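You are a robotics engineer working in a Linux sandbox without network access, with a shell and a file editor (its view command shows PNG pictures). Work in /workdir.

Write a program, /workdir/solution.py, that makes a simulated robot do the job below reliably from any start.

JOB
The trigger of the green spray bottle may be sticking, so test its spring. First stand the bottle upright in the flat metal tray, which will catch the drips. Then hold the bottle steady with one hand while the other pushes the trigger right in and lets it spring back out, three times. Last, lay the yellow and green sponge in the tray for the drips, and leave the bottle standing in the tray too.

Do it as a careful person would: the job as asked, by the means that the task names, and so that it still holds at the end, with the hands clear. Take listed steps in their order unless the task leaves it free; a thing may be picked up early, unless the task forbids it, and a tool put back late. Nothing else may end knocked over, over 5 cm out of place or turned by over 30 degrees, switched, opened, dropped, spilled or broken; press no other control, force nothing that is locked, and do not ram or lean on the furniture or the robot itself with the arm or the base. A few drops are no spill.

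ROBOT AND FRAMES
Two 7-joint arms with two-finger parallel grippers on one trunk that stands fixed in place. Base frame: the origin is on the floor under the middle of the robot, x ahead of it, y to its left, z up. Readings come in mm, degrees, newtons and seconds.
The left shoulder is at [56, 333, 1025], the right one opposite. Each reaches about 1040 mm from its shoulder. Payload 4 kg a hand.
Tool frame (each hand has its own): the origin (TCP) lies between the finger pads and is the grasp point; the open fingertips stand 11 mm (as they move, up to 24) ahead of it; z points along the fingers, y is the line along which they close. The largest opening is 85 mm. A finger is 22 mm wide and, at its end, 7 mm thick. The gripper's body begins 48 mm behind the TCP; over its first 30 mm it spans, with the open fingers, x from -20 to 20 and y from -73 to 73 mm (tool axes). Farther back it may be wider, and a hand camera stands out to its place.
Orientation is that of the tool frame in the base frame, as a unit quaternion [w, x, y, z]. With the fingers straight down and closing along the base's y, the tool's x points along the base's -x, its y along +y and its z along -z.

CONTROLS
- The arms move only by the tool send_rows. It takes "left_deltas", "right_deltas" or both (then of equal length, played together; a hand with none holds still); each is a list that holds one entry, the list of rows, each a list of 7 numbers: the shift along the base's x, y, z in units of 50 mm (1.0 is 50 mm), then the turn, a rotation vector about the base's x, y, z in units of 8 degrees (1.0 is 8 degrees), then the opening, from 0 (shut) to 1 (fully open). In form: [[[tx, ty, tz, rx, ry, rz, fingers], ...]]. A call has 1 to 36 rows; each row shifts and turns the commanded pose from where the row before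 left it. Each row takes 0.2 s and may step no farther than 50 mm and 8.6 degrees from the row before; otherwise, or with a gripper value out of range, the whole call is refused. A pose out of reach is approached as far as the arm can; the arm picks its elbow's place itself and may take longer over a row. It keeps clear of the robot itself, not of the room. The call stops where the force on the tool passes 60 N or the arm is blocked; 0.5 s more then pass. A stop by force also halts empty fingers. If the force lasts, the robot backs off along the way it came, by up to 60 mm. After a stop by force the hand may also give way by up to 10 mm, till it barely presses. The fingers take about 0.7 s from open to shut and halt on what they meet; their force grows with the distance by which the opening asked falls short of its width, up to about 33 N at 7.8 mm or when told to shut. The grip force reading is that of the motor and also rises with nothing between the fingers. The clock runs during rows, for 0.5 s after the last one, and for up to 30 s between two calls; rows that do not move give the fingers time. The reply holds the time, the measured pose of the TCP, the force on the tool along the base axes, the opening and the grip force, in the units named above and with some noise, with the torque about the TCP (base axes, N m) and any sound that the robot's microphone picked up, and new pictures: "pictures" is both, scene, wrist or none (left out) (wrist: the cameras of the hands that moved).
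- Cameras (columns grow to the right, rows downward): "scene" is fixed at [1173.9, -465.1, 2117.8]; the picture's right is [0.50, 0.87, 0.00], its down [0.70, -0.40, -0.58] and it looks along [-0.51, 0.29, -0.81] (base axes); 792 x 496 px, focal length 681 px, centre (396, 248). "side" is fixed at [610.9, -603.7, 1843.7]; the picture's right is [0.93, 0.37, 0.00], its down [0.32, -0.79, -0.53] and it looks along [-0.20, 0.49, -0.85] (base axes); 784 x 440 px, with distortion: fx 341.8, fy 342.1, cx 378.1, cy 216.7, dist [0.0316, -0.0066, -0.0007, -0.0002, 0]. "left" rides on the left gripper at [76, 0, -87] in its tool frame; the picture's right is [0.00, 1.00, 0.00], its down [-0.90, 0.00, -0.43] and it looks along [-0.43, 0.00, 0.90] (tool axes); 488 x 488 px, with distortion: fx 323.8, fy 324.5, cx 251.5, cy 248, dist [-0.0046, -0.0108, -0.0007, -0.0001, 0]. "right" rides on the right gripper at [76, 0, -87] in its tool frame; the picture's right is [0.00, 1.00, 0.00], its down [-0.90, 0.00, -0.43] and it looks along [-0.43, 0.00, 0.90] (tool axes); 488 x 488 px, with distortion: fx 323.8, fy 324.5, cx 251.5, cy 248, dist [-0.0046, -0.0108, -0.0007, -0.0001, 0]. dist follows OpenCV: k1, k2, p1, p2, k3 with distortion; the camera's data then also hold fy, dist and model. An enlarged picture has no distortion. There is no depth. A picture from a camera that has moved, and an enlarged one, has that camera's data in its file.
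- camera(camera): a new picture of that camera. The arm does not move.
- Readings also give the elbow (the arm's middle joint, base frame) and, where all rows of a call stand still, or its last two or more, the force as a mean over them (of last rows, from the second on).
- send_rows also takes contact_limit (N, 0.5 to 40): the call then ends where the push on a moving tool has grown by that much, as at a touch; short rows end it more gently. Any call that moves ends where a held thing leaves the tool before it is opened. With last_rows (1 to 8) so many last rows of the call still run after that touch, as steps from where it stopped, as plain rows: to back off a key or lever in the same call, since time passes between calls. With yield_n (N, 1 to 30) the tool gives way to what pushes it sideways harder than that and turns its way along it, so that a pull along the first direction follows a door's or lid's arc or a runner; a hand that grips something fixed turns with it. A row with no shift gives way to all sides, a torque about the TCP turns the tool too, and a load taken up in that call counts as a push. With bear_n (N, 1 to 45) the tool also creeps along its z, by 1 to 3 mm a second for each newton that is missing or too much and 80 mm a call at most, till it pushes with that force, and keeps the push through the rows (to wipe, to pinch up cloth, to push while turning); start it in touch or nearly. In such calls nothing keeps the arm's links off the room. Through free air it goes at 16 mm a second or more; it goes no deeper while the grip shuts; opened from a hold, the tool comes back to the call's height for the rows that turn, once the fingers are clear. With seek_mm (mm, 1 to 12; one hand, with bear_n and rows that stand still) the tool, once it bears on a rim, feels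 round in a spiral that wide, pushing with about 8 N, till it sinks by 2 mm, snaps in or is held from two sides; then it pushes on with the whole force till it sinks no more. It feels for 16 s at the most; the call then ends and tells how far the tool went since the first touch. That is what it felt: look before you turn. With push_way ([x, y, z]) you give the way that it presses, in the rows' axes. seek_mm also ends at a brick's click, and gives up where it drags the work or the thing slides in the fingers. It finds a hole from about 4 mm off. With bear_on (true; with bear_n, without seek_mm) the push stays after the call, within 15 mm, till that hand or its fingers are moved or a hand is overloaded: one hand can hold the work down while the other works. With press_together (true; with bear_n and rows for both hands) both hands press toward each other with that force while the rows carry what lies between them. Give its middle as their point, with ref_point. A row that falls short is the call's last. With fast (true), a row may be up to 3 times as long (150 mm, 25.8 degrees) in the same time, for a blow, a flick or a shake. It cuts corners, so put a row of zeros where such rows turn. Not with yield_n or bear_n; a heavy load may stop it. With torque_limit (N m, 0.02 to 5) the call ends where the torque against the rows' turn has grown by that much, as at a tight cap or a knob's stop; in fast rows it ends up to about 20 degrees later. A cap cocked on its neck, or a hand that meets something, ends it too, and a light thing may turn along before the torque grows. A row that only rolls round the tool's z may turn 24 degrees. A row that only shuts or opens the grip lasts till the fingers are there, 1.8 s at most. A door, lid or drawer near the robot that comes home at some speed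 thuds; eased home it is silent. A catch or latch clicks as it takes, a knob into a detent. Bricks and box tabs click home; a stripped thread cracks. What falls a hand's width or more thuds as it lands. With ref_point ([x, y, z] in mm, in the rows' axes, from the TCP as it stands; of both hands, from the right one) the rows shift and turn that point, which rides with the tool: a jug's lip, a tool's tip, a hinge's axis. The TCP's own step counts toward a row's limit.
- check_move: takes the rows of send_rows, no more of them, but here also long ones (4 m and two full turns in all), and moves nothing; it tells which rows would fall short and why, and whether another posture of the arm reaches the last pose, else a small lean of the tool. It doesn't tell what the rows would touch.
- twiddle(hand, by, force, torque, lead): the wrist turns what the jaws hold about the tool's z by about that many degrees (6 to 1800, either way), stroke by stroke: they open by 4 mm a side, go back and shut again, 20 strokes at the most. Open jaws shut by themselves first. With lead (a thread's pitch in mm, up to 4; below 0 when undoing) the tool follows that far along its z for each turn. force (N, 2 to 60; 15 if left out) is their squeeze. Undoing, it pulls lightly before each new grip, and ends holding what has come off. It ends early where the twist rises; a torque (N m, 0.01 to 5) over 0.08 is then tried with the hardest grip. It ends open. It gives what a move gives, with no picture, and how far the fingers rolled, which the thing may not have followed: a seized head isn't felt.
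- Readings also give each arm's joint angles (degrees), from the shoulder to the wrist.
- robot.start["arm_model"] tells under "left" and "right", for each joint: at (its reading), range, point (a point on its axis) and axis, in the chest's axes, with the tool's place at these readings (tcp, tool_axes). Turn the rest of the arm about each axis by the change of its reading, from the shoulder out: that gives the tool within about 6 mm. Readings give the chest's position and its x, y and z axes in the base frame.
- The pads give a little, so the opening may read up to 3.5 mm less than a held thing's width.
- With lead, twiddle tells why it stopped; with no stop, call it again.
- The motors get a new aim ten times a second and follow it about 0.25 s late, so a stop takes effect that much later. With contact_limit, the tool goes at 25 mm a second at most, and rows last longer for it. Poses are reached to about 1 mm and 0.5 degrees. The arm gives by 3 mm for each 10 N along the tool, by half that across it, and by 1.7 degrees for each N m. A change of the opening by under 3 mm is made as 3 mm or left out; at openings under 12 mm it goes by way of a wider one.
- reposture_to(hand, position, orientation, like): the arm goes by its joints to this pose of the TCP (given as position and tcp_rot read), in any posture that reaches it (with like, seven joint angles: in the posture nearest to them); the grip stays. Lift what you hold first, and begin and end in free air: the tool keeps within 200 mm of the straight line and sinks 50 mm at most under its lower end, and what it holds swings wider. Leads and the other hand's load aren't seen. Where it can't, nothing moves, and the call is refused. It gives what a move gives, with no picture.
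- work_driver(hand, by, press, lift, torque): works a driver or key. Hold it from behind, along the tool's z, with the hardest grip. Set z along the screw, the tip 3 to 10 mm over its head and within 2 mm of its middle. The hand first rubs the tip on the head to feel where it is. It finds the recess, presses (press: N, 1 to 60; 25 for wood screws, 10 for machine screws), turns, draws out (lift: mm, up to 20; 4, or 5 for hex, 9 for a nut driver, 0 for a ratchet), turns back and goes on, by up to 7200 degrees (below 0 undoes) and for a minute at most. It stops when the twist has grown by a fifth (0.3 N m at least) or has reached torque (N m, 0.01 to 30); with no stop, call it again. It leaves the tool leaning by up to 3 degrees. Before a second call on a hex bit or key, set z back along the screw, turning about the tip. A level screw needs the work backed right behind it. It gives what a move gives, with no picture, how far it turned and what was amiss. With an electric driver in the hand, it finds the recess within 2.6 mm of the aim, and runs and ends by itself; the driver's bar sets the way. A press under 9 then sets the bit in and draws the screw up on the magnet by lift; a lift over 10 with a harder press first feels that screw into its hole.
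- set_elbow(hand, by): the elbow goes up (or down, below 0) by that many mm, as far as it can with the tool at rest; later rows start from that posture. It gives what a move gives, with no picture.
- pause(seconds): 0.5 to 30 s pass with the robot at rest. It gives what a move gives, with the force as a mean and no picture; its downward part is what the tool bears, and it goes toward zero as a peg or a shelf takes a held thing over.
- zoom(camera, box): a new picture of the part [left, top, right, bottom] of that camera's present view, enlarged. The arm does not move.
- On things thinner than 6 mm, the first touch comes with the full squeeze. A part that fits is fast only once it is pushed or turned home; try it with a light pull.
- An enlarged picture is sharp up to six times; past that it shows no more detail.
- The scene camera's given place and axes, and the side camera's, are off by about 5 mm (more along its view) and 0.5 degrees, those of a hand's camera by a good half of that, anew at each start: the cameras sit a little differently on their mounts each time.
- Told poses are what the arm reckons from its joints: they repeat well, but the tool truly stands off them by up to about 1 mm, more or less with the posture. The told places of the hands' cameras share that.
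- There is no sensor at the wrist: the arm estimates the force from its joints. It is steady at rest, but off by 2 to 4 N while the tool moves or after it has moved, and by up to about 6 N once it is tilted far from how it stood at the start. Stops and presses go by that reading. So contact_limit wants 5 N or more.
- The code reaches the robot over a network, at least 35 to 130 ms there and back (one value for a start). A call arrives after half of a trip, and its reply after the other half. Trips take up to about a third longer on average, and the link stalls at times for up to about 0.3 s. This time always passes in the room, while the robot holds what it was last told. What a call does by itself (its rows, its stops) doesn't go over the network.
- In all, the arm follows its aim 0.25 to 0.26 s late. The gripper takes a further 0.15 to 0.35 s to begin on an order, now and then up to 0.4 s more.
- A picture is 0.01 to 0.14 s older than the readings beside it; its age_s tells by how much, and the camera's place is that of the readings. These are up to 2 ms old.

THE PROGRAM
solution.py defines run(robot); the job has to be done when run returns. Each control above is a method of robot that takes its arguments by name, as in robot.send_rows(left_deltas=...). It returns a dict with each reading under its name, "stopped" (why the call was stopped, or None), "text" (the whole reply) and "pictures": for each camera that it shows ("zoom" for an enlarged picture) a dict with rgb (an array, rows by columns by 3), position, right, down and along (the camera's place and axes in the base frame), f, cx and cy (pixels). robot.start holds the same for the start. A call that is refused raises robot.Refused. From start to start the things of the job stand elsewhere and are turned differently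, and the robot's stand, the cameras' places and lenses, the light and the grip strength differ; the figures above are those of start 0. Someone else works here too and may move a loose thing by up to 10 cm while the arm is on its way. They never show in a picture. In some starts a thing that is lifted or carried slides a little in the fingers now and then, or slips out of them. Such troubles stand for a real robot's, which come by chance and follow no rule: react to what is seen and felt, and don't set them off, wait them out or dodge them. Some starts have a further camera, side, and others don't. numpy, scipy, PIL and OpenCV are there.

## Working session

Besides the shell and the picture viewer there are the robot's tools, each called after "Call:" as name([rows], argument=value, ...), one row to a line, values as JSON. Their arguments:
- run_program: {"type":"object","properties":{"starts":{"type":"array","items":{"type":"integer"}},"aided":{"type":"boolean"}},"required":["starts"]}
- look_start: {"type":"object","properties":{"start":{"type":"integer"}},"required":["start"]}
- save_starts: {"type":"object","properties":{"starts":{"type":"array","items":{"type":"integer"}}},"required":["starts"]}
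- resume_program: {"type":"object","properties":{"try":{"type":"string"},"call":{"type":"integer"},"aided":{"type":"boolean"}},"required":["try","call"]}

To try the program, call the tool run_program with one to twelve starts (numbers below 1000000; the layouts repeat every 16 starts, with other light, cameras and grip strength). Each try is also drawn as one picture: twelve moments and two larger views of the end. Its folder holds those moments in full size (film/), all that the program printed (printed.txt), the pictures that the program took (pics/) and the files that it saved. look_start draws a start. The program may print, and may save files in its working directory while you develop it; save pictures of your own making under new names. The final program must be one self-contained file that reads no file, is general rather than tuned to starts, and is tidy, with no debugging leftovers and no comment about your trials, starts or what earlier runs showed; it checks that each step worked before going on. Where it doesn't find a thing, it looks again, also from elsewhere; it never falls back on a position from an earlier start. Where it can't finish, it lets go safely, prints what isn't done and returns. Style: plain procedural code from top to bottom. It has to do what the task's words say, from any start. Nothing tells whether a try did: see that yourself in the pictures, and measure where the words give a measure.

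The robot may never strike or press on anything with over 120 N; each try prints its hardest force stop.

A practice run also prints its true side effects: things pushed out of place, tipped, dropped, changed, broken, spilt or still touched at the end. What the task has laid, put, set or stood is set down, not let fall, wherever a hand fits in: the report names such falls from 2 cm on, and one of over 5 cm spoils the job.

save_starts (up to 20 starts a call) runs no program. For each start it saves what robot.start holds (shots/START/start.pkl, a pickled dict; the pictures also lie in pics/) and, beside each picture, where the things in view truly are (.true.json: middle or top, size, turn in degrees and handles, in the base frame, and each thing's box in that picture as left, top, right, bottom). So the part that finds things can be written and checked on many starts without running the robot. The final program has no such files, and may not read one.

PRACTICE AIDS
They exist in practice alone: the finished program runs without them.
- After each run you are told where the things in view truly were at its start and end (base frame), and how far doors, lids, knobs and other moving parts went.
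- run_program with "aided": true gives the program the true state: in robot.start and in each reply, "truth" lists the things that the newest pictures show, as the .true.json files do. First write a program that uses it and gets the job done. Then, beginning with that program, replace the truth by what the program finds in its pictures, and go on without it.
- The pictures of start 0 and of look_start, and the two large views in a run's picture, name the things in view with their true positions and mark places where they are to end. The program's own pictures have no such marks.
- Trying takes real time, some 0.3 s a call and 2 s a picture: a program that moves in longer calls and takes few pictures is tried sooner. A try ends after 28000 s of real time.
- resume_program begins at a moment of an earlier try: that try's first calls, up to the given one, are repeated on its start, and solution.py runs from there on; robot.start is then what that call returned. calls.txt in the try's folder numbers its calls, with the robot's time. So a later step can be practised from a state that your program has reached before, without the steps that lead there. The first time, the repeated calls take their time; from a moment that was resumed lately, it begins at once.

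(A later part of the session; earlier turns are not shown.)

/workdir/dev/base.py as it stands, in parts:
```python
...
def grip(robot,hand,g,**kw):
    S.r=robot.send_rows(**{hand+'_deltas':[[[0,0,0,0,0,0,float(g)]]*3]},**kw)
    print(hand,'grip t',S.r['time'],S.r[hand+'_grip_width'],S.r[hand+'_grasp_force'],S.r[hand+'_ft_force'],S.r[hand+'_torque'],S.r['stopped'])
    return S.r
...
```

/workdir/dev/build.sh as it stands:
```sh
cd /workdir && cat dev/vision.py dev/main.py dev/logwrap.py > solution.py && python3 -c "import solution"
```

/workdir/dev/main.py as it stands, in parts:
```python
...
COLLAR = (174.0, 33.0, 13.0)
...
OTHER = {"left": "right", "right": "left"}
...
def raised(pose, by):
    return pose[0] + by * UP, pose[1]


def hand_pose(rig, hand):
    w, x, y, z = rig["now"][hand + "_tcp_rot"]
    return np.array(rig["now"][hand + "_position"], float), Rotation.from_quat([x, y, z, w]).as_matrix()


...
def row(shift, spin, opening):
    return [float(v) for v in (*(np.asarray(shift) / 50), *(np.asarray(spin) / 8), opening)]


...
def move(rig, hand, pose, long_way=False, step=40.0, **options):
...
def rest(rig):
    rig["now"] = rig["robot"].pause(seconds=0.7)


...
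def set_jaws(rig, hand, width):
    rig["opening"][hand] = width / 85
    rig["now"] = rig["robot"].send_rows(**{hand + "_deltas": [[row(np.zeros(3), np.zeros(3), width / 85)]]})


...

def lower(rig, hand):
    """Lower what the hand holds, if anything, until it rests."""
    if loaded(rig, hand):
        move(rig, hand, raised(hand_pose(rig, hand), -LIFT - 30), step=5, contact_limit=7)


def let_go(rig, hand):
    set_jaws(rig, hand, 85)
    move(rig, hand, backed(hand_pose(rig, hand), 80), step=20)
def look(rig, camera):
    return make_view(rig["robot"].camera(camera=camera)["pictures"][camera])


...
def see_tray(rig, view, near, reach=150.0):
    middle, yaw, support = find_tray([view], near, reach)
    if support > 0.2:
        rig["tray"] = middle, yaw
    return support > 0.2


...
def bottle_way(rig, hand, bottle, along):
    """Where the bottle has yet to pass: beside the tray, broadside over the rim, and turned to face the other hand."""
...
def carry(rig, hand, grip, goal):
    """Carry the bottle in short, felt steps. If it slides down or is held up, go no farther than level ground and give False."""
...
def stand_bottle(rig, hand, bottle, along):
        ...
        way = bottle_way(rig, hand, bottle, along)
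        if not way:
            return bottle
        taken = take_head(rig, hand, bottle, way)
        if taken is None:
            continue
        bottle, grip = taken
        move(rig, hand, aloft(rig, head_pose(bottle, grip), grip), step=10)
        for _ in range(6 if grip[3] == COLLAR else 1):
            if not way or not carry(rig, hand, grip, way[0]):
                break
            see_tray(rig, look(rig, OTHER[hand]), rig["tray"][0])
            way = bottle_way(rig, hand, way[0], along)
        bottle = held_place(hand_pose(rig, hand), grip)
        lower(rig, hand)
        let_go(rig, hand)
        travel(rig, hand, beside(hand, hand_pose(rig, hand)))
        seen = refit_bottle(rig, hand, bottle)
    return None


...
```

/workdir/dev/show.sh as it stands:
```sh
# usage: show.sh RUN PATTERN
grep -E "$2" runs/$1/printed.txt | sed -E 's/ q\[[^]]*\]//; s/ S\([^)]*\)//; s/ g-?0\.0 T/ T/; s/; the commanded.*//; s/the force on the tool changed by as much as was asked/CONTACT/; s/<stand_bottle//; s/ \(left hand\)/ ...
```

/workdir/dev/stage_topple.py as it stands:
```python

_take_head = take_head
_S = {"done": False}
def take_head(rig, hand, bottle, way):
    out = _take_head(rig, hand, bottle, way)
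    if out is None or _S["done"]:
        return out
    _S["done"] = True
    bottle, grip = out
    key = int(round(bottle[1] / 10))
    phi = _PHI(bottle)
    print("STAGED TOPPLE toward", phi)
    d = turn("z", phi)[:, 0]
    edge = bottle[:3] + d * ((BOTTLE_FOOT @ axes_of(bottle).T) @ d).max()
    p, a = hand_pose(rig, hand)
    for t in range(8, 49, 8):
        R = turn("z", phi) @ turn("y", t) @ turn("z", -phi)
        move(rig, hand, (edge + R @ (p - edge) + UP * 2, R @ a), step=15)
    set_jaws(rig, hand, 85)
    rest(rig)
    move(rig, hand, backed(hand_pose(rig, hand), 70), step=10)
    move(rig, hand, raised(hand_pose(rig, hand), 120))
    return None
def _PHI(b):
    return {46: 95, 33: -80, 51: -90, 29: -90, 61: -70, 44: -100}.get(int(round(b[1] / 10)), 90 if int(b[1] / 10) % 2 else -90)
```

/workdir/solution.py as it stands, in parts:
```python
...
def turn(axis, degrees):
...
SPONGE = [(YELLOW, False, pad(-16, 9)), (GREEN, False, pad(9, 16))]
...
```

```bash
cd /workdir; echo 017; sh dev/show.sh 017_start41 "^#(1[6-9]|2[0-9]|3[0-4]) " | cut -c1-150; echo 022;  sh dev/show.sh 022_start41 "^#(1[6-9]|2[0-9]|3[0-9]|4[0-4]) " | cut -c1-150
```

```text
017
#17 t26.4 move<move<take_head l [537, 330, 1127] w85.2 g0.0 F[-0.9, 0.8, 0.3] B(549,392,860 -7 t0) T(595,-14 -94) 
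#18 camera left refit_bottle<take_head B(549,392,860 -7 t0) T(595,-14 -94)
#19 t27.6 move<move<take_head l [549, 392, 1116] w85.2 g0.0 F[1.5, -0.2, 0.8] B(549,392,860 -7 t0) T(595,-14 -94) 
#20 t31.0 move<move<take_head l [548, 389, 1047] w85.2 g0.1 F[-0.5, 0.9, 1.3] B(549,392,860 -7 t0) T(595,-14 -94) 
#21 camera left refit_bottle<take_head B(549,392,860 -7 t0) T(595,-14 -94)
#22 t33.0 set_jaws<take_head l [548, 390, 1048] w32.8 g31.7 F[0.2, 1.7, 1.3] B(549,391,860 -7 t1) T(595,-14 -94) 
#23 t34.4 move<move l [548, 390, 1087] w32.8 g31.3 F[0.1, 0.5, -6.3] B(549,391,899 -7 t1) T(595,-14 -94) 
#25 t35.9 rest<carry r [398, -130, 1260] w85.2 g0.1 F[-1.8, -0.5, 2.1] B(549,390,899 -7 t1) T(595,-14 -94) 
#26 t37.6 move<move<carry l [554, 364, 1087] w32.8 g31.5 F[0.3, 1.8, -4.6] B(555,365,899 -7 t1) T(595,-14 -94) 
#27 t38.8 move<move<carry l [555, 358, 1087] w32.8 g0.1 F[0.3, 1.0, 1.2] B(667,350,841 -5 t60) T(595,-14 -94) stopped in row 2: CONTACT
#28 t40.2 rest<carry r [398, -130, 1260] w85.2 g0.1 F[-1.7, -0.7, 2.3] B(731,305,856 82 t91) T(595,-14 -94) 
#29 t41.8 set_jaws<let_go l [555, 358, 1087] w85.2 g0.0 F[0.4, 1.2, 1.3] B(731,305,856 82 t91) T(595,-14 -94) 
#30 t43.2 move<move<let_go l [555, 358, 1166] w85.2 g0.1 F[0.7, 0.9, -0.6] B(731,305,856 82 t91) T(595,-14 -94) 
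#32 t44.4 move<move<travel l [546, 298, 1166] w85.2 g0.1 F[0.4, 1.6, 1.5] B(731,305,856 82 t91) T(595,-14 -94) 
#33 camera left refit_bottle B(731,305,856 82 t91) T(595,-14 -94)
022
#17 t25.1 move<take_head l [538, 330, 1127] w85.2 g0.0 F[0.0, -0.1, 0.9] B(549,392,860 -7 t0) T(595,-14 -94) 
#18 camera left refit_bottle<take_head B(549,392,860 -7 t0) T(595,-14 -94)
#19 t26.3 move<take_head l [548, 391, 1117] w85.2 g0.0 F[-1.0, 0.0, 0.6] B(549,392,860 -7 t0) T(595,-14 -94) 
#20 t29.8 move<take_head l [548, 390, 1047] w85.2 g0.1 F[-0.4, 0.3, 0.1] B(549,392,860 -7 t0) T(595,-14 -94) 
#21 camera left refit_bottle<take_head B(549,392,860 -7 t0) T(595,-14 -94)
#22 t31.6 set_jaws<take_head l [548, 390, 1048] w32.8 g31.7 F[-0.7, 1.0, 0.0] B(549,391,860 -7 t0) T(595,-14 -94) 
#23 t32.6 move<do_job l [548, 390, 1067] w32.8 g32.1 F[0.1, 0.7, -5.5] B(550,391,879 -8 t1) T(595,-14 -94) 
#25 t34.1 rest<carry r [398, -129, 1260] w85.2 g0.1 F[-1.6, -0.6, 1.8] B(550,391,879 -7 t1) T(595,-14 -94) 
#26 t35.7 move<carry l [554, 365, 1067] w32.8 g31.9 F[-0.3, 1.2, -4.9] B(556,366,879 -7 t1) T(595,-14 -94) 
#27 t37.4 move<carry l [559, 340, 1067] w32.8 g31.7 F[0.2, 1.6, -2.1] B(560,341,879 -6 t0) T(595,-14 -94) 
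#28 t39.0 move<carry l [565, 314, 1067] w32.8 g31.8 F[-0.1, 2.2, -4.1] B(566,315,876 -5 t0) T(595,-14 -94) 
#29 t40.6 move<carry l [570, 290, 1067] w32.8 g32.0 F[0.2, 2.5, -4.7] B(572,292,877 -4 t0) T(595,-14 -94) 
#30 t42.4 move<carry l [576, 264, 1067] w32.8 g32.0 F[-0.3, 1.4, -5.4] B(578,265,877 -4 t0) T(595,-14 -94) 
#31 t44.0 move<carry l [582, 239, 1068] w32.8 g32.2 F[-0.8, 1.5, -5.8] B(584,239,877 -3 t0) T(595,-14 -94) 
#32 camera right stand_bottle<do_job B(584,239,877 -3 t0) T(595,-14 -94)
#34 t45.8 rest<carry r [398, -129, 1260] w85.2 g0.0 F[-1.5, -0.5, 1.7] B(584,240,877 -3 t0) T(595,-14 -94) 
#35 t47.8 move<carry l [580, 212, 1087] w32.8 g32.3 F[-0.2, 0.8, -4.9] B(582,212,897 -3 t0) T(595,-14 -94) 
#36 t49.5 move<carry l [578, 185, 1087] w32.8 g31.7 F[0.6, 1.2, -4.7] B(580,185,897 -3 t1) T(595,-14 -94) 
#37 t51.2 move<carry l [576, 157, 1086] w32.8 g31.6 F[0.0, 1.9, -4.4] B(578,157,896 -3 t0) T(595,-14 -94) 
#38 t52.9 move<carry l [575, 130, 1087] w32.8 g31.8 F[-1.0, 1.5, -2.9] B(576,130,897 -3 t0) T(595,-14 -94) 
#39 t54.9 move<carry l [571, 103, 1066] w32.8 g32.2 F[0.6, 1.0, -3.6] B(574,103,876 -3 t0) T(595,-14 -94) 
#40 t56.6 move<carry l [570, 75, 1067] w32.8 g31.9 F[0.5, 1.8, -4.8] B(572,74,877 -3 t0) T(595,-14 -94) 
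#41 camera right stand_bottle<do_job B(572,75,877 -3 t0) T(595,-14 -94)
#43 t58.4 rest<carry r [398, -129, 1260] w85.2 g0.0 F[-1.8, -0.5, 1.8] B(572,74,877 -3 t0) T(595,-14 -94) 
#44 t59.6 move<carry l [570, 75, 1068] w32.8 g31.2 F[0.4, 0.7, -4.2] B(571,75,874 -21 t0) T(595,-14 -94) 
```

```bash
cd /workdir; sh dev/show.sh 021_start53 "right_bottle|fit|STAGED|find_bottle" | cut -c1-170 | head -50
```

```text
    find_bottle (array([554.6, 282.5, 860. , -16.6,   0. ,   0. ,   0. ]), 0.8470608852924439)
    find_bottle (array([547.9, 290.1, 860. , -16.9,   0. ,   0. ,   0. ]), 0.7917027632996061)
    find_bottle (array([546.3, 292. , 860. , -14.2,   0. ,   0. ,   0. ]), 0.7319809648693536)
#19 camera left refit_bottle<take_head B(545,293,860 -14 t0) T(591,-20 -90)
    fit (array([547.8, 289.9, 860. , -15.4,   0. ,   0. ,   0. ]), 0.8846533000705136)
#22 camera left refit_bottle<take_head B(545,293,860 -14 t0) T(591,-20 -90)
    fit (array([548.5, 291.8, 860. , -13.7,   0. ,   0. ,   0. ]), 0.835684323069045)
STAGED TOPPLE toward -90
    find_bottle (array([557.2, 300.2, 893.5, 265. ,  90. ,  94.2,   0. ]), 0.7495253992759772)
#61 t58.6 set_jaws<right_bottle l [385, 306, 1260] w50.4 g0.0 F[1.6, 0.7, -0.6] B(544,187,859 -5 t86) T(591,-20 -90) 
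#62 t62.4 move<right_bottle l [544, 147, 1067] w50.4 g0.0 F[0.9, -1.1, 0.6] B(544,187,859 -5 t86) T(591,-20 -90) 
#63 camera left right_bottle B(544,187,859 -5 t86) T(591,-20 -90)
    fit (array([552.1, 301.8, 879.4, 265.3,  87. ,  89.5,   0. ]), 0.8781308846917191)
#64 t63.8 move<right_bottle l [539, 150, 970] w50.4 g0.0 F[1.5, -0.2, 1.1] B(544,187,859 -5 t86) T(591,-20 -90) 
#65 t67.7 move<right_bottle l [540, 149, 890] w49.9 g0.0 F[-1.4, 0.4, 1.3] B(544,187,858 -5 t86) T(591,-20 -90) 
#66 t69.6 set_jaws<right_bottle l [540, 149, 891] w27.6 g31.1 F[0.2, -0.2, 1.6] B(544,187,859 -5 t86) T(591,-20 -90) 
#67 t70.7 move<right_bottle l [549, 154, 908] w27.6 g30.9 F[0.1, -0.9, -2.1] B(551,192,858 -2 t78) T(591,-20 -90) 
#68 t71.8 move<right_bottle l [560, 160, 928] w27.6 g30.7 F[0.6, -0.3, -2.0] B(559,198,858 2 t70) T(591,-20 -90) 
#69 t72.8 move<right_bottle l [568, 171, 942] w27.6 g30.8 F[-0.8, 0.1, -0.8] B(564,207,857 6 t63) T(591,-20 -90) 
#70 t73.8 move<right_bottle l [575, 183, 958] w27.6 g30.6 F[0.4, 0.1, -1.7] B(569,218,857 10 t55) T(591,-20 -90) 
#71 t75.6 move<right_bottle l [578, 196, 972] w27.6 g30.8 F[-0.2, 1.0, -0.6] B(571,227,857 14 t48) T(591,-20 -90) 
#72 t76.5 move<right_bottle l [582, 213, 984] w27.6 g30.5 F[0.7, 0.0, -3.9] B(573,240,857 18 t40) T(591,-20 -90) 
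#73 t77.5 move<right_bottle l [582, 228, 995] w27.6 g30.6 F[0.0, -0.2, -3.0] B(573,253,857 22 t32) T(591,-20 -90) 
#74 t78.5 move<right_bottle l [579, 247, 1003] w27.6 g30.9 F[0.5, 1.0, -0.8] B(569,266,858 26 t23) T(591,-20 -90) 
#75 t80.5 move<right_bottle l [574, 263, 1010] w27.6 g30.8 F[-1.4, 0.3, -1.9] B(566,278,861 29 t16) T(591,-20 -90) 
#76 t81.5 move<right_bottle l [566, 281, 1014] w27.6 g30.8 F[-1.1, -0.6, -3.2] B(559,292,864 33 t9) T(591,-20 -90) 
#77 t82.4 move<right_bottle l [557, 296, 1015] w27.6 g30.9 F[-0.4, 0.3, -3.4] B(551,304,865 37 t2) T(591,-20 -90) 
#78 t83.4 move<right_bottle l [544, 311, 1015] w27.6 g31.1 F[-1.2, -0.4, -4.1] B(542,315,863 41 t5) T(591,-20 -90) 
#79 t84.6 move<right_bottle l [544, 310, 1040] w27.6 g30.6 F[-1.1, 0.0, -3.6] B(542,314,888 41 t5) T(591,-20 -90) 
#80 t85.4 move<right_bottle l [544, 312, 1040] w27.6 g30.6 F[-0.4, -0.6, -3.0] B(542,316,888 41 t5) T(591,-20 -90) 
#81 t87.5 move<lower<right_bottle l [544, 312, 1011] w27.6 g30.7 F[-1.3, -1.3, -2.3] B(541,315,859 41 t5) T(591,-20 -90) stopped in row 8: CONTACT
#82 t88.9 set_jaws<right_bottle l [544, 311, 1011] w49.9 g0.0 F[-1.2, -1.2, 0.5] B(547,320,857 41 t6) T(591,-20 -90) 
#83 t90.2 rest<right_bottle r [396, -134, 1260] w85.2 g0.1 F[0.7, -0.5, 2.5] B(547,320,857 41 t6) T(591,-20 -90) 
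#84 t93.2 move<right_bottle l [468, 398, 1024] w49.9 g0.0 F[-0.6, -0.3, 1.2] B(482,388,855 42 t20) T(591,-20 -90) 
#85 t94.6 set_jaws<right_bottle l [468, 398, 1024] w84.8 g0.0 F[-1.0, -0.7, 1.2] B(481,402,854 33 t24) T(591,-20 -90) 
    find_bottle (None, 0.0)
    find_bottle (None, 0.0)
    find_bottle (None, 0.0)
    find_bottle (None, 0.0)
    find_bottle (None, 0.0)
```

View /workdir/runs/022_start71/film.png

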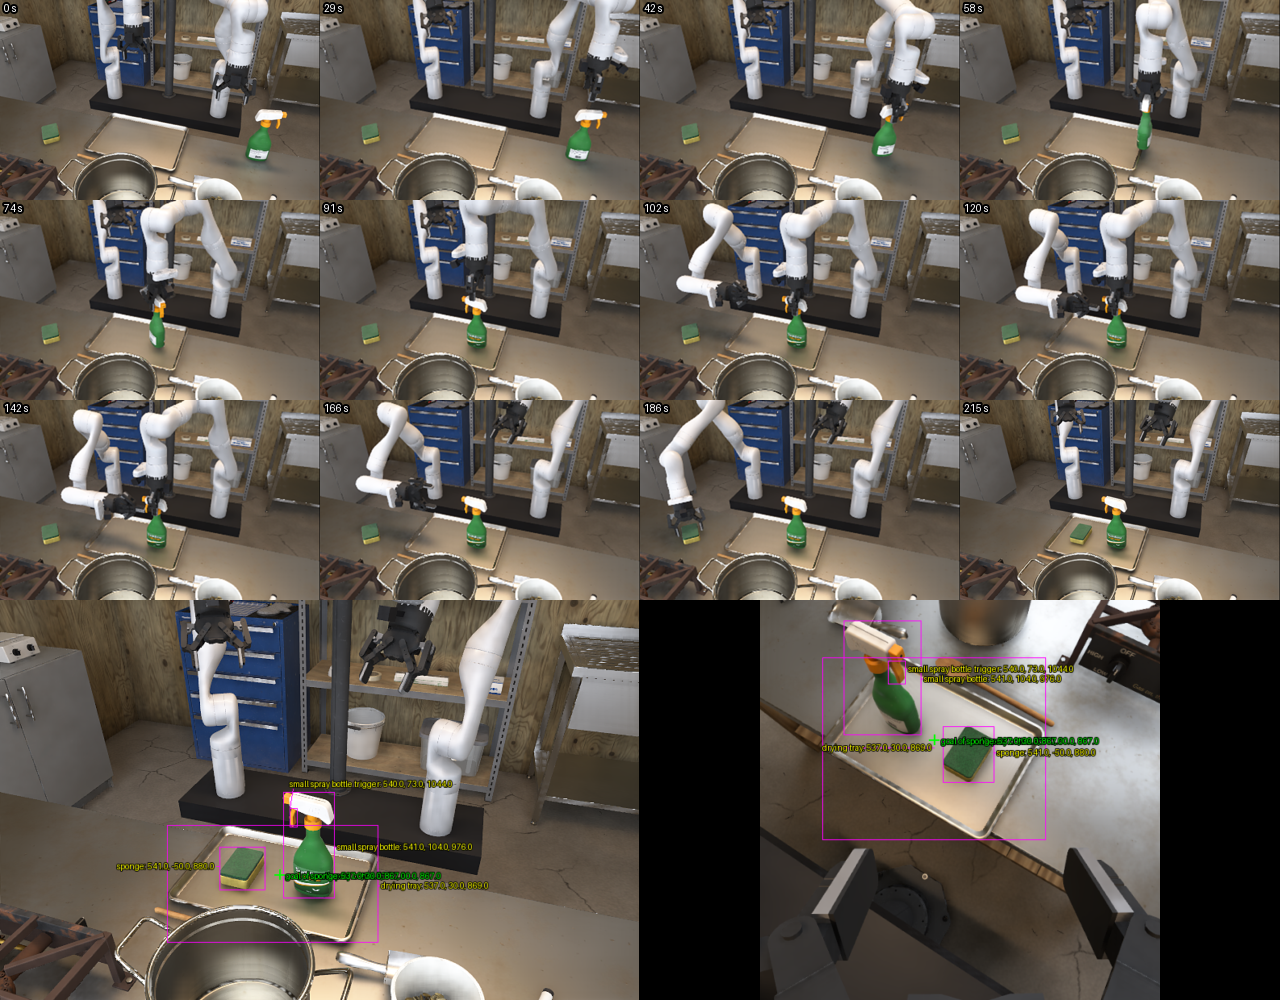

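```bash
cd /workdir; python3 - <<'EOF'
p='dev/main.py'
s=open(p).read()
old='''        lower(rig, hand)
        bottle[:2] = level
    set_jaws(rig, hand, 50)
    rest(rig)
'''
new='''        lower(rig, hand)
        bottle[:2] = level
        # The trigger hangs beside a finger, so the fingers sink below it before they open wide.
        set_jaws(rig, hand, 42)
        move(rig, hand, raised(hand_pose(rig, hand), -11), step=5, contact_limit=7)
    set_jaws(rig, hand, 65)
    rest(rig)
'''
assert old in s
s=s.replace(old,new)
open(p,'w').write(s)
EOF
sh dev/build.sh; cat dev/stage_topple.py >> solution.py; python3 -c "import solution"
```

```text
(no output)
```

Call:
run_program(starts=[53,48,52,56,49,54], aided=true)

```text
start 53: the program ran to its end; ended at 264 s after 249 calls; force stops 0; side effects: none; picture: runs/023_start53/film.png
truly, at the start (base frame, mm): small spray bottle middle [553.0, 291.0, 972.0], turned 166.0 degrees; drying tray middle [591.0, -20.0, 869.0], turned -90.0 degrees; small spray bottle trigger middle [583.0, 283.0, 1040.0], turned to -0.0 degrees (shut 0.0, open 20.0); sponge middle [597.0, -439.0, 876.0]; wooden spoon middle [756.0, -70.0, 868.0], turned 88.0 degrees
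truly, at the end (base frame, mm): small spray bottle middle [561.0, 62.0, 976.0], turned 87.0 degrees; drying tray middle [593.0, -20.0, 869.0], turned -91.0 degrees; small spray bottle trigger middle [559.0, 32.0, 1044.0], turned to -0.0 degrees (shut 0.0, open 20.0); sponge middle [563.0, -92.0, 880.0]
truly, parts that move: small spray bottle trigger turns from 0 (shut) to 20 (open) degrees: -0 at the start, -0 to 20 on the way, -0 at the end; kitchen scale tare button slides from 0 (shut) to 2 (open) mm: -0 at the start, -0 to -0 on the way, -0 at the end; bench burner knob turns from 0 (shut) to 160 (open) degrees: 0 at the start, 0 to 0 on the way, 0 at the end; bench burner spark button slides from 0 (shut) to 6 (open) mm: -0 at the start, -0 to -0 on the way, -0 at the end; dial turns from 0 (shut) to 355 (open) degrees: 0 at the start, 0 to 0 on the way, 0 at the end

start 48: the program ran to its end; ended at 278 s after 245 calls; force stops 0; side effects: none; picture: runs/023_start48/film.png
truly, at the start (base frame, mm): small spray bottle middle [579.0, 465.0, 972.0], turned -4.0 degrees; drying tray middle [544.0, 80.0, 869.0], turned -90.0 degrees; small spray bottle trigger middle [548.0, 467.0, 1040.0], turned to -0.0 degrees (shut 0.0, open 20.0); sponge middle [556.0, -467.0, 876.0]; wooden spoon middle [709.0, 30.0, 868.0], turned 88.0 degrees
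truly, at the end (base frame, mm): small spray bottle middle [538.0, 154.0, 976.0], turned 89.0 degrees; drying tray middle [544.0, 80.0, 869.0], turned -90.0 degrees; small spray bottle trigger middle [538.0, 123.0, 1044.0], turned to -0.0 degrees (shut 0.0, open 20.0); sponge middle [543.0, 5.0, 880.0]
truly, parts that move: small spray bottle trigger turns from 0 (shut) to 20 (open) degrees: -0 at the start, -0 to 20 on the way, -0 at the end; kitchen scale tare button slides from 0 (shut) to 2 (open) mm: -0 at the start, -0 to -0 on the way, -0 at the end; bench burner knob turns from 0 (shut) to 160 (open) degrees: 0 at the start, 0 to 0 on the way, 0 at the end; bench burner spark button slides from 0 (shut) to 6 (open) mm: -0 at the start, -0 to -0 on the way, -0 at the end; dial turns from 0 (shut) to 355 (open) degrees: 0 at the start, 0 to 0 on the way, 0 at the end

start 52: the program ran to its end; ended at 274 s after 251 calls; force stops 0; side effects: none; picture: runs/023_start52/film.png
truly, at the start (base frame, mm): small spray bottle middle [566.0, 505.0, 972.0], turned 173.0 degrees; drying tray middle [532.0, 80.0, 869.0], turned -90.0 degrees; small spray bottle trigger middle [597.0, 501.0, 1040.0], turned to -0.0 degrees (shut 0.0, open 20.0); sponge middle [612.0, -269.0, 876.0]; flour scoop middle [702.0, 370.0, 881.0], turned -86.0 degrees; wooden spoon middle [697.0, 30.0, 868.0], turned 88.0 degrees
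truly, at the end (base frame, mm): small spray bottle middle [537.0, 153.0, 976.0], turned 90.0 degrees; drying tray middle [532.0, 80.0, 869.0], turned -90.0 degrees; small spray bottle trigger middle [537.0, 122.0, 1044.0], turned to -0.0 degrees (shut 0.0, open 20.0); sponge middle [536.0, -1.0, 880.0]
truly, parts that move: small spray bottle trigger turns from 0 (shut) to 20 (open) degrees: -0 at the start, -0 to 20 on the way, -0 at the end; kitchen scale tare button slides from 0 (shut) to 2 (open) mm: -0 at the start, -0 to -0 on the way, -0 at the end; bench burner knob turns from 0 (shut) to 160 (open) degrees: 0 at the start, 0 to 0 on the way, 0 at the end; bench burner spark button slides from 0 (shut) to 6 (open) mm: -0 at the start, -0 to -0 on the way, -0 at the end; dial turns from 0 (shut) to 355 (open) degrees: 0 at the start, 0 to 0 on the way, 0 at the end

start 56: the program ran to its end; ended at 261 s after 253 calls; force stops 0; side effects: none; picture: runs/023_start56/film.png
truly, at the start (base frame, mm): small spray bottle middle [573.0, 605.0, 972.0], turned -179.0 degrees; drying tray middle [544.0, 80.0, 869.0], turned -90.0 degrees; small spray bottle trigger middle [603.0, 605.0, 1040.0], turned to -0.0 degrees (shut 0.0, open 20.0); sponge middle [600.0, -317.0, 876.0]; wooden spoon middle [709.0, 30.0, 868.0], turned 88.0 degrees
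truly, at the end (base frame, mm): small spray bottle middle [542.0, 156.0, 976.0], turned 89.0 degrees; drying tray middle [544.0, 80.0, 869.0], turned -90.0 degrees; small spray bottle trigger middle [542.0, 125.0, 1044.0], turned to -0.0 degrees (shut 0.0, open 20.0); sponge middle [542.0, 1.0, 880.0]
truly, parts that move: small spray bottle trigger turns from 0 (shut) to 20 (open) degrees: -0 at the start, -0 to 20 on the way, -0 at the end; kitchen scale tare button slides from 0 (shut) to 2 (open) mm: -0 at the start, -0 to -0 on the way, -0 at the end; bench burner knob turns from 0 (shut) to 160 (open) degrees: 0 at the start, 0 to 0 on the way, 0 at the end; bench burner spark button slides from 0 (shut) to 6 (open) mm: -0 at the start, -0 to -0 on the way, -0 at the end; dial turns from 0 (shut) to 355 (open) degrees: 0 at the start, 0 to 0 on the way, 0 at the end

start 49: the program ran to its end; ended at 266 s after 251 calls; force stops 0; side effects: none; picture: runs/023_start49/film.png
truly, at the start (base frame, mm): small spray bottle middle [499.0, 332.0, 972.0], turned 167.0 degrees; drying tray middle [542.0, -20.0, 869.0], turned -90.0 degrees; small spray bottle trigger middle [529.0, 325.0, 1040.0], turned to -0.0 degrees (shut 0.0, open 20.0); sponge middle [487.0, -399.0, 876.0]; flour scoop middle [712.0, 270.0, 881.0], turned -86.0 degrees
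truly, at the end (base frame, mm): small spray bottle middle [539.0, 55.0, 976.0], turned 91.0 degrees; drying tray middle [542.0, -20.0, 869.0], turned -90.0 degrees; small spray bottle trigger middle [540.0, 25.0, 1044.0], turned to -0.0 degrees (shut 0.0, open 20.0); sponge middle [542.0, -97.0, 880.0]
truly, parts that move: small spray bottle trigger turns from 0 (shut) to 20 (open) degrees: -0 at the start, -0 to 20 on the way, -0 at the end; bench burner knob turns from 0 (shut) to 160 (open) degrees: 0 at the start, 0 to 0 on the way, 0 at the end; bench burner spark button slides from 0 (shut) to 6 (open) mm: -0 at the start, -0 to -0 on the way, -0 at the end; dial turns from 0 (shut) to 355 (open) degrees: 0 at the start, 0 to 0 on the way, 0 at the end

start 54: the program ran to its end; ended at 281 s after 248 calls; force stops 0; side effects: none; picture: runs/023_start54/film.png
truly, at the start (base frame, mm): small spray bottle middle [554.0, 353.0, 972.0], turned 152.0 degrees; drying tray middle [599.0, 80.0, 869.0], turned -90.0 degrees; small spray bottle trigger middle [581.0, 339.0, 1040.0], turned to -0.0 degrees (shut 0.0, open 20.0); sponge middle [647.0, -342.0, 876.0]
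truly, at the end (base frame, mm): small spray bottle middle [563.0, 151.0, 976.0], turned 91.0 degrees; drying tray middle [599.0, 80.0, 869.0], turned -90.0 degrees; small spray bottle trigger middle [563.0, 120.0, 1044.0], turned to -0.0 degrees (shut 0.0, open 20.0); sponge middle [570.0, 1.0, 880.0]
truly, parts that move: small spray bottle trigger turns from 0 (shut) to 20 (open) degrees: -0 at the start, -0 to 20 on the way, -0 at the end; kitchen scale tare button slides from 0 (shut) to 2 (open) mm: -0 at the start, -0 to -0 on the way, -0 at the end; bench burner knob turns from 0 (shut) to 160 (open) degrees: 0 at the start, 0 to 0 on the way, 0 at the end; bench burner spark button slides from 0 (shut) to 6 (open) mm: -0 at the start, -0 to -0 on the way, -0 at the end; dial turns from 0 (shut) to 355 (open) degrees: 0 at the start, 0 to 0 on the way, 0 at the end
```

```bash
cd /workdir; python3 - <<'EOF'
p='dev/main.py'
s=open(p).read()
old='''        for _ in range(6 if grip[3] == COLLAR else 1):
            if not way or not carry(rig, hand, grip, way[0]):
                break
            see_tray(rig, look(rig, OTHER[hand]), rig["tray"][0])
            way = bottle_way(rig, hand, way[0], along)
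'''
new='''        for _ in range(6 if grip[3] == COLLAR else 1):
            see_tray(rig, look(rig, OTHER[hand]), rig["tray"][0])
            way = bottle_way(rig, hand, bottle, along)
            if not way or not carry(rig, hand, grip, way[0]):
                break
            bottle = way[0]
'''
assert old in s
s=s.replace(old,new)
open(p,'w').write(s)
EOF
cat > dev/stage_moved.py <<'EOF'

_locate, _take_head, _travel = locate, take_head, travel
_S = {"tray": False, "drop": False}
def _dir(p, k):
    return turn("z", (int(p[0] * 10) * 47 + k) % 360)[:2, 0]
def locate(rig, finder, fixed_views, likely_hand):
    hand, pose = _locate(rig, finder, fixed_views, likely_hand)
    d = 95 * _dir(pose, 0)
    pose = pose.copy(); pose[:2] += d; pose[3] += 25
    print("STAGED OFFSET", d)
    return hand, pose
def take_head(rig, hand, bottle, way):
    out = _take_head(rig, hand, bottle, way)
    if out is not None and not _S["tray"]:
        _S["tray"] = True
        d = 90 * _dir(out[0], 90)
        rig["tray"] = rig["tray"][0] + d, rig["tray"][1]
        print("STAGED TRAY OFFSET", d)
    return out
def travel(rig, hand, pose, **options):
    if sys._getframe(1).f_code.co_name == "carry_sponge" and not _S["drop"]:
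        _S["drop"] = True
        p, a = hand_pose(rig, hand)
        s = 0.35 + 0.4 * ((int(p[0] * 10) % 7) / 6)
        move(rig, hand, (p + s * (pose[0] - p), a), step=20)
        z = np.zeros(3)
        print("STAGED SPONGE DROP", s)
        rig["now"] = rig["robot"].send_rows(**{hand + "_deltas": [[row(z, z, 68 / 85)] * 5]})
        rig["now"] = rig["robot"].send_rows(**{hand + "_deltas": [[row(z, z, 44 / 85)]]})
    return _travel(rig, hand, pose, **options)
EOF
sh dev/build.sh; cat dev/stage_moved.py >> solution.py; python3 -c "import solution"
```

```text
(no output)
```

Call:
run_program(starts=[74,75,76,77,78,79,80,81], aided=true)

```text
start 74: the program ran to its end; ended at 227 s after 212 calls; force stops 0; side effects: none; picture: runs/024_start74/film.png
truly, at the start (base frame, mm): small spray bottle middle [514.0, 314.0, 972.0], turned 169.0 degrees; drying tray middle [530.0, -5.0, 869.0], turned -90.0 degrees; small spray bottle trigger middle [545.0, 309.0, 1040.0], turned to -0.0 degrees (shut 0.0, open 20.0); sponge middle [574.0, -502.0, 876.0]
truly, at the end (base frame, mm): small spray bottle middle [538.0, 71.0, 976.0], turned 90.0 degrees; drying tray middle [530.0, -5.0, 869.0], turned -90.0 degrees; small spray bottle trigger middle [538.0, 40.0, 1044.0], turned to -0.0 degrees (shut 0.0, open 20.0); sponge middle [534.0, -76.0, 880.0]
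truly, parts that move: small spray bottle trigger turns from 0 (shut) to 20 (open) degrees: -0 at the start, -0 to 20 on the way, -0 at the end; bench burner knob turns from 0 (shut) to 160 (open) degrees: 0 at the start, 0 to 0 on the way, 0 at the end; bench burner spark button slides from 0 (shut) to 6 (open) mm: -0 at the start, -0 to -0 on the way, -0 at the end; dial turns from 0 (shut) to 355 (open) degrees: 0 at the start, 0 to 0 on the way, 0 at the end

start 75: the program ran to its end; ended at 225 s after 222 calls; force stops 0; side effects: none; picture: runs/024_start75/film.png
truly, at the start (base frame, mm): small spray bottle middle [557.0, 457.0, 972.0], turned 156.0 degrees; drying tray middle [530.0, -61.0, 869.0], turned -90.0 degrees; small spray bottle trigger middle [585.0, 445.0, 1040.0], turned to -0.0 degrees (shut 0.0, open 20.0); sponge middle [495.0, -555.0, 876.0]; flour scoop middle [700.0, 229.0, 881.0], turned -86.0 degrees; wooden spoon middle [695.0, -111.0, 868.0], turned 88.0 degrees
truly, at the end (base frame, mm): small spray bottle middle [540.0, 13.0, 976.0], turned 91.0 degrees; drying tray middle [530.0, -61.0, 869.0], turned -90.0 degrees; small spray bottle trigger middle [541.0, -18.0, 1044.0], turned to -0.0 degrees (shut 0.0, open 20.0); sponge middle [535.0, -139.0, 880.0]
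truly, parts that move: small spray bottle trigger turns from 0 (shut) to 20 (open) degrees: -0 at the start, -0 to 20 on the way, -0 at the end; kitchen scale tare button slides from 0 (shut) to 2 (open) mm: -0 at the start, -0 to -0 on the way, -0 at the end; bench burner knob turns from 0 (shut) to 160 (open) degrees: 0 at the start, 0 to 0 on the way, 0 at the end; bench burner spark button slides from 0 (shut) to 6 (open) mm: -0 at the start, -0 to -0 on the way, -0 at the end; dial turns from 0 (shut) to 355 (open) degrees: 0 at the start, 0 to 0 on the way, 0 at the end

start 76: the program ran to its end; ended at 237 s after 218 calls; force stops 0; side effects: none; picture: runs/024_start76/film.png
truly, at the start (base frame, mm): small spray bottle middle [599.0, 364.0, 972.0], turned 132.0 degrees; drying tray middle [591.0, 30.0, 869.0], turned -90.0 degrees; small spray bottle trigger middle [619.0, 341.0, 1040.0], turned to -0.0 degrees (shut 0.0, open 20.0); sponge middle [649.0, -520.0, 876.0]; wooden spoon middle [756.0, -20.0, 868.0], turned 88.0 degrees
truly, at the end (base frame, mm): small spray bottle middle [556.0, 104.0, 976.0], turned 90.0 degrees; drying tray middle [591.0, 30.0, 869.0], turned -90.0 degrees; small spray bottle trigger middle [556.0, 73.0, 1044.0], turned to -0.0 degrees (shut 0.0, open 20.0); sponge middle [559.0, -49.0, 880.0]
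truly, parts that move: small spray bottle trigger turns from 0 (shut) to 20 (open) degrees: -0 at the start, -0 to 20 on the way, -0 at the end; bench burner knob turns from 0 (shut) to 160 (open) degrees: 0 at the start, 0 to 0 on the way, 0 at the end; bench burner spark button slides from 0 (shut) to 6 (open) mm: -0 at the start, -0 to -0 on the way, -0 at the end; dial turns from 0 (shut) to 355 (open) degrees: 0 at the start, 0 to 0 on the way, 0 at the end

start 77: the program ran to its end; ended at 234 s after 217 calls; force stops 0; side effects: none; picture: runs/024_start77/film.png
truly, at the start (base frame, mm): small spray bottle middle [643.0, 424.0, 972.0], turned -170.0 degrees; drying tray middle [584.0, 56.0, 869.0], turned -88.0 degrees; small spray bottle trigger middle [674.0, 430.0, 1040.0], turned to -0.0 degrees (shut 0.0, open 20.0); sponge middle [800.0, -346.0, 876.0]
truly, at the end (base frame, mm): small spray bottle middle [551.0, 122.0, 976.0], turned 92.0 degrees; drying tray middle [584.0, 56.0, 869.0], turned -88.0 degrees; small spray bottle trigger middle [552.0, 91.0, 1044.0], turned to -0.0 degrees (shut 0.0, open 20.0); sponge middle [552.0, -26.0, 880.0]
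truly, parts that move: small spray bottle trigger turns from 0 (shut) to 20 (open) degrees: -0 at the start, -0 to 20 on the way, -0 at the end; kitchen scale tare button slides from 0 (shut) to 2 (open) mm: -0 at the start, -0 to -0 on the way, -0 at the end; bench burner knob turns from 0 (shut) to 160 (open) degrees: 0 at the start, 0 to 0 on the way, 0 at the end; bench burner spark button slides from 0 (shut) to 6 (open) mm: -0 at the start, -0 to -0 on the way, -0 at the end; dial turns from 0 (shut) to 355 (open) degrees: 0 at the start, 0 to 0 on the way, 0 at the end

start 78: the program ran to its end; ended at 232 s after 214 calls; force stops 0; side effects: none; picture: runs/024_start78/film.png
truly, at the start (base frame, mm): small spray bottle middle [523.0, 440.0, 972.0], turned 2.0 degrees; drying tray middle [592.0, 30.0, 869.0], turned -90.0 degrees; small spray bottle trigger middle [492.0, 439.0, 1040.0], turned to -0.0 degrees (shut 0.0, open 20.0); sponge middle [717.0, -392.0, 876.0]; wooden spoon middle [757.0, -20.0, 868.0], turned 88.0 degrees
truly, at the end (base frame, mm): small spray bottle middle [564.0, 103.0, 976.0], turned 86.0 degrees; drying tray middle [592.0, 30.0, 869.0], turned -90.0 degrees; small spray bottle trigger middle [563.0, 72.0, 1044.0], turned to -0.0 degrees (shut 0.0, open 20.0); sponge middle [563.0, -51.0, 880.0]
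truly, parts that move: small spray bottle trigger turns from 0 (shut) to 20 (open) degrees: -0 at the start, -0 to 20 on the way, -0 at the end; bench burner knob turns from 0 (shut) to 160 (open) degrees: 0 at the start, 0 to 0 on the way, 0 at the end; bench burner spark button slides from 0 (shut) to 6 (open) mm: -0 at the start, -0 to -0 on the way, -0 at the end; dial turns from 0 (shut) to 355 (open) degrees: 0 at the start, 0 to 0 on the way, 0 at the end

start 79: the program ran to its end; ended at 227 s after 206 calls; force stops 0; side effects: none; picture: runs/024_start79/film.png
truly, at the start (base frame, mm): small spray bottle middle [542.0, 399.0, 972.0], turned 149.0 degrees; drying tray middle [486.0, 80.0, 869.0], turned -90.0 degrees; small spray bottle trigger middle [568.0, 383.0, 1040.0], turned to -0.0 degrees (shut 0.0, open 20.0); sponge middle [545.0, -379.0, 876.0]; wooden spoon middle [651.0, 30.0, 868.0], turned 88.0 degrees; bench burner knob middle [782.0, -172.0, 923.0], turned to 0.0 degrees (shut 0.0, open 160.0); bench burner spark button middle [784.0, -280.0, 923.0], slid to -0.0 (shut 0.0, open 6.0)
truly, at the end (base frame, mm): small spray bottle middle [519.0, 151.0, 976.0], turned 95.0 degrees; drying tray middle [486.0, 80.0, 869.0], turned -90.0 degrees; small spray bottle trigger middle [521.0, 120.0, 1044.0], turned to -0.0 degrees (shut 0.0, open 20.0); sponge middle [511.0, -1.0, 880.0]
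truly, parts that move: small spray bottle trigger turns from 0 (shut) to 20 (open) degrees: -0 at the start, -0 to 20 on the way, -0 at the end; bench burner knob turns from 0 (shut) to 160 (open) degrees: 0 at the start, 0 to 0 on the way, 0 at the end; bench burner spark button slides from 0 (shut) to 6 (open) mm: -0 at the start, -0 to -0 on the way, -0 at the end; dial turns from 0 (shut) to 355 (open) degrees: 0 at the start, 0 to 0 on the way, 0 at the end

start 80: the program ran to its end; ended at 239 s after 214 calls; force stops 0; side effects: none; picture: runs/024_start80/film.png
truly, at the start (base frame, mm): small spray bottle middle [579.0, 465.0, 972.0], turned -4.0 degrees; drying tray middle [544.0, 80.0, 869.0], turned -90.0 degrees; small spray bottle trigger middle [548.0, 467.0, 1040.0], turned to -0.0 degrees (shut 0.0, open 20.0); sponge middle [556.0, -467.0, 876.0]; wooden spoon middle [709.0, 30.0, 868.0], turned 88.0 degrees; bench burner knob middle [832.0, -172.0, 923.0], turned to 0.0 degrees (shut 0.0, open 160.0)
truly, at the end (base frame, mm): small spray bottle middle [540.0, 158.0, 976.0], turned 89.0 degrees; drying tray middle [543.0, 86.0, 869.0], turned -90.0 degrees; small spray bottle trigger middle [540.0, 127.0, 1044.0], turned to -0.0 degrees (shut 0.0, open 20.0); sponge middle [539.0, 1.0, 880.0]
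truly, parts that move: small spray bottle trigger turns from 0 (shut) to 20 (open) degrees: -0 at the start, -0 to 20 on the way, -0 at the end; bench burner knob turns from 0 (shut) to 160 (open) degrees: 0 at the start, 0 to 0 on the way, 0 at the end; kitchen scale tare button slides from 0 (shut) to 2 (open) mm: -0 at the start, -0 to -0 on the way, -0 at the end; dial turns from 0 (shut) to 355 (open) degrees: 0 at the start, 0 to 0 on the way, 0 at the end; bench burner spark button slides from 0 (shut) to 6 (open) mm: -0 at the start, -0 to -0 on the way, -0 at the end

start 81: the program ran to its end; ended at 232 s after 214 calls; force stops 0; side effects: none; picture: runs/024_start81/film.png
truly, at the start (base frame, mm): small spray bottle middle [499.0, 332.0, 972.0], turned 167.0 degrees; drying tray middle [542.0, -20.0, 869.0], turned -90.0 degrees; small spray bottle trigger middle [529.0, 325.0, 1040.0], turned to -0.0 degrees (shut 0.0, open 20.0); sponge middle [487.0, -399.0, 876.0]; wooden spoon middle [707.0, -70.0, 868.0], turned 88.0 degrees
truly, at the end (base frame, mm): small spray bottle middle [539.0, 51.0, 976.0], turned 90.0 degrees; drying tray middle [542.0, -20.0, 869.0], turned -90.0 degrees; small spray bottle trigger middle [539.0, 20.0, 1044.0], turned to -0.0 degrees (shut 0.0, open 20.0); sponge middle [539.0, -99.0, 880.0]
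truly, parts that move: small spray bottle trigger turns from 0 (shut) to 20 (open) degrees: -0 at the start, -0 to 20 on the way, -0 at the end; kitchen scale tare button slides from 0 (shut) to 2 (open) mm: -0 at the start, -0 to -0 on the way, -0 at the end; bench burner knob turns from 0 (shut) to 160 (open) degrees: 0 at the start, 0 to 0 on the way, 0 at the end; bench burner spark button slides from 0 (shut) to 6 (open) mm: -0 at the start, -0 to -0 on the way, -0 at the end; dial turns from 0 (shut) to 355 (open) degrees: 0 at the start, 0 to 0 on the way, 0 at the end
```

```bash
cd /workdir; python3 dev/digest.py 023 024 | cut -c1-260; grep -h STAGED runs/024_start*/printed.txt | tr '\n' ' ' | sed 's/STAGED//g'; echo; sh dev/show.sh 024_start80 "sponge|STAGED" | grep -v "^    " | tail -32 | cut -c1-150
```

```text
023_start48 pk [20.0, 20.0, 20.0] F 17.1 ang [28, 1, 27, 0, 26, 2] grasps 4 1 #24tilt8 #37slide8 #124slide19 | The job is done.
023_start49 pk [20.0, 20.0, 20.0] F 22.0 ang [41, 0, 33, 2, 26, 1] grasps 4 1 #22tilt8 #24slide6 #119slide19 | The job is done.
023_start52 pk [20.0, 20.0, 20.0] F 22.9 ang [27, 3, 36, 2, 28, 1] grasps 4 1 #24tilt8 #32slide9 #120slide17 | The job is done.
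023_start53 pk [20.0, 20.0, 20.0] F 23.8 ang [29, 1, 39, 1, 28, 3] grasps 4 1 #24tilt9 #120slide17 | The job is done.
023_start54 pk [20.0, 20.0, 20.0] F 25.4 ang [25, 4, 29, 3, 24, 2] grasps 4 1 #23tilt8 #25slide5 #32slide9 #119slide20 | The job is done.
023_start56 pk [20.0, 20.0, 20.0] F 23.1 ang [40, 1, 28, 2, 29, 1] grasps 4 1 #22tilt8 #28slide6 #31slide9 #122slide19 | The job is done.
024_start74 pk [20.0, 20.0, 20.0] F 16.5 ang [25, 3, 27, 3, 22, 3] grasps 2 2 #45slide19 #173Sslide17 #204Sslide6 | The job is done.
024_start75 pk [20.0, 20.0, 20.0] F 29.7 ang [38, 3, 30, 3, 28, 1] grasps 2 2 #53slide20 #181Sslide31 | The job is done.
024_start76 pk [20.0, 20.0, 20.0] F 20.3 ang [40, 4, 29, 3, 29, 3] grasps 2 2 #50slide19 #178Sslide34 | The job is done.
024_start77 pk [20.0, 20.0, 20.0] F 21.8 ang [29, 5, 29, 8, 29, 5] grasps 2 2 #49slide20 #176Sslide31 | The job is done.
024_start78 pk [20.0, 20.0, 20.0] F 12.1 ang [39, 4, 38, 3, 40, 3] grasps 2 2 #48slide22 #174Sslide24 #199Sslide5 | The job is done.
024_start79 pk [20.0, 20.0, 20.0] F 15.4 ang [24, 0, 26, 1, 28, 0] grasps 2 2 #35slide16 #48slide18 #166Sslide34 | The job is done.
024_start80 pk [20.0, 20.0, 20.0] F 24.6 ang [33, 2, 29, 4, 37, 4] grasps 2 2 #49slide20 #176Sslide18 #206Sslide10 | The job is done.
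024_start81 pk [20.0, 20.0, 20.0] F 20.2 ang [41, 2, 40, 2, 42, 2] grasps 2 2 #45slide19 #173Sslide26 #176Sslide7 | The job is done.
 OFFSET [-93.8 -14.9]  TRAY OFFSET [ 59.  -67.9]  OFFSET [-32.5  89.3]  SPONGE DROP 0.75  OFFSET [-94.6   8.3]  TRAY OFFSET [-51.6  73.7]  OFFSET [-50.3  80.6]  SPONGE DROP 0.6166666666666667  OFFSET [ 93.6 -16.5]  TRAY OFFSET [ 79.5 -42.3]  OFFSET [21.4 92.6]  SPONGE DROP 0.41666666666666663  OFFSET [-95.   0.]  TRAY OFFSET [ 26.3 -86.1]  OFFSET [ 26.2 -91.3]  SPONGE DROP 0.35  OFFSET [-71.7  62.3]  TRAY OFFSET [-39.5 -80.9]  OFFSET [94.9 -3.3]  SPONGE DROP 0.55  OFFSET [ 38.6 -86.8]  TRAY OFFSET [ 4.7 89.9]  OFFSET [ 82.3 -47.5]  SPONGE DROP 0.4833333333333333  OFFSET [-78.8  53.1]  TRAY OFFSET [ 43.6 -78.7]  OFFSET [ 85.4 -41.6]  SPONGE DROP 0.75  OFFSET [-66.   68.3]  TRAY OFFSET [-59.   67.9]  OFFSET [-43.1 -84.6]  SPONGE DROP 0.4833333333333333 
#168 t173.1 move<take_sponge<lay_sponge r [538, -480, 941] w85.3 g0.1 F[0.4, 0.5, -0.7] B(542,160,864 -91 t0) T(544,80 -90) 
#169 camera right refit_sponge<take_sponge B(542,160,864 -91 t0) T(544,80 -90)
#170 t174.0 move<take_sponge<lay_sponge r [540, -477, 937] w85.3 g0.1 F[-0.3, -0.7, -1.0] B(542,160,864 -91 t0) T(544,80 -90) 
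#171 t176.6 move<take_sponge<lay_sponge r [555, -468, 890] w85.3 g0.1 F[0.4, 2.3, -0.7] B(542,160,864 -91 t0) T(544,80 -90) 
#172 t178.4 set_jaws<take_sponge<lay_sponge r [555, -468, 893] w44.6 g7.2 F[-0.4, 1.4, 2.2] B(542,160,864 -91 t0) T(544,80 -90) 
#173 t179.8 move<carry_sponge<lay_sponge r [555, -468, 927] w44.3 g5.8 F[0.3, -0.4, 0.0] B(542,160,864 -91 t0) T(544,80 -90) 
#174 camera left carry_sponge<lay_sponge B(542,160,864 -91 t0) T(544,80 -90)
#175 t185.4 move<travel<carry_sponge r [543, -117, 929] w44.3 g5.9 F[0.6, -0.5, -0.7] B(542,160,864 -91 t0) T(544,80 -90) 
STAGED SPONGE DROP 0.75
#176 t187.4 travel<carry_sponge<lay_sponge r [542, -116, 929] w68.4 g0.1 F[0.4, -0.2, -0.4] B(541,160,864 -91 t0) T(544,80 -90) 
#177 t188.6 travel<carry_sponge<lay_sponge r [542, -116, 929] w44.3 g0.0 F[0.5, -0.3, -0.5] B(541,160,864 -91 t0) T(544,80 -90) 
#180 camera left carry_sponge<lay_sponge B(541,160,864 -91 t0) T(544,80 -90)
#181 t192.7 set_jaws<let_go<carry_sponge r [538, 0, 929] w85.3 g0.1 F[-1.3, 0.6, -1.8] B(541,160,864 -91 t0) T(544,80 -90) 
#182 t194.1 move<let_go<carry_sponge r [511, -1, 1006] w85.3 g0.0 F[-0.1, 0.5, -0.2] B(541,160,864 -91 t0) T(544,80 -90) 
#186 camera right search<lay_sponge B(541,160,864 -91 t0) T(544,80 -90)
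#187 camera left locate_tray<lay_sponge B(541,160,864 -91 t0) T(544,80 -90)
#192 t203.0 move<take_sponge<lay_sponge r [497, -112, 1122] w85.3 g0.0 F[-0.7, 0.2, -1.4] B(541,160,864 -91 t0) T(544,80 -90) 
#193 t205.0 move<take_sponge<lay_sponge r [497, -111, 1021] w85.3 g0.1 F[0.1, -0.9, -1.2] B(541,160,864 -91 t0) T(544,80 -90) 
#194 camera right refit_sponge<take_sponge B(541,160,864 -91 t0) T(544,80 -90)
#195 t208.7 move<take_sponge<lay_sponge r [524, -100, 942] w85.3 g0.1 F[0.6, 0.1, -0.2] B(541,160,864 -91 t0) T(544,80 -90) 
#196 camera right refit_sponge<take_sponge B(541,160,864 -91 t0) T(544,80 -90)
#197 t211.6 move<take_sponge<lay_sponge r [525, -99, 936] w85.3 g0.1 F[1.6, 0.7, 0.1] B(541,160,864 -91 t0) T(544,80 -90) 
#198 t214.2 move<take_sponge<lay_sponge r [541, -93, 889] w85.3 g0.0 F[1.1, 0.2, -1.1] B(541,160,864 -91 t0) T(544,80 -90) 
#199 t215.8 set_jaws<take_sponge<lay_sponge r [543, -96, 893] w45.4 g10.0 F[0.0, -4.9, 4.3] B(541,165,864 -91 t0) T(543,85 -90) 
#200 t217.2 move<carry_sponge<lay_sponge r [539, -89, 926] w44.6 g6.1 F[0.0, 1.5, -1.4] B(540,166,864 -91 t0) T(543,86 -90) 
#201 camera left carry_sponge<lay_sponge B(540,166,864 -91 t0) T(543,86 -90)
#204 camera left carry_sponge<lay_sponge B(540,166,864 -91 t0) T(543,86 -90)
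#205 t227.2 move<carry_sponge<lay_sponge r [540, 6, 894] w44.6 g6.6 F[-1.0, 1.3, -0.5] B(540,166,864 -91 t0) T(543,86 -90) 
#206 t228.6 set_jaws<let_go<carry_sponge r [540, 6, 894] w85.0 g0.1 F[-1.5, 1.6, -1.1] B(540,166,864 -91 t0) T(543,86 -90) 
#207 t230.2 move<let_go<carry_sponge r [513, 5, 969] w85.0 g0.0 F[-0.9, -0.5, -1.2] B(540,166,864 -91 t0) T(543,86 -90) 
#211 camera right search<lay_sponge B(540,166,864 -91 t0) T(543,86 -90)
#212 camera left locate_tray<lay_sponge B(540,166,864 -91 t0) T(543,86 -90)
```

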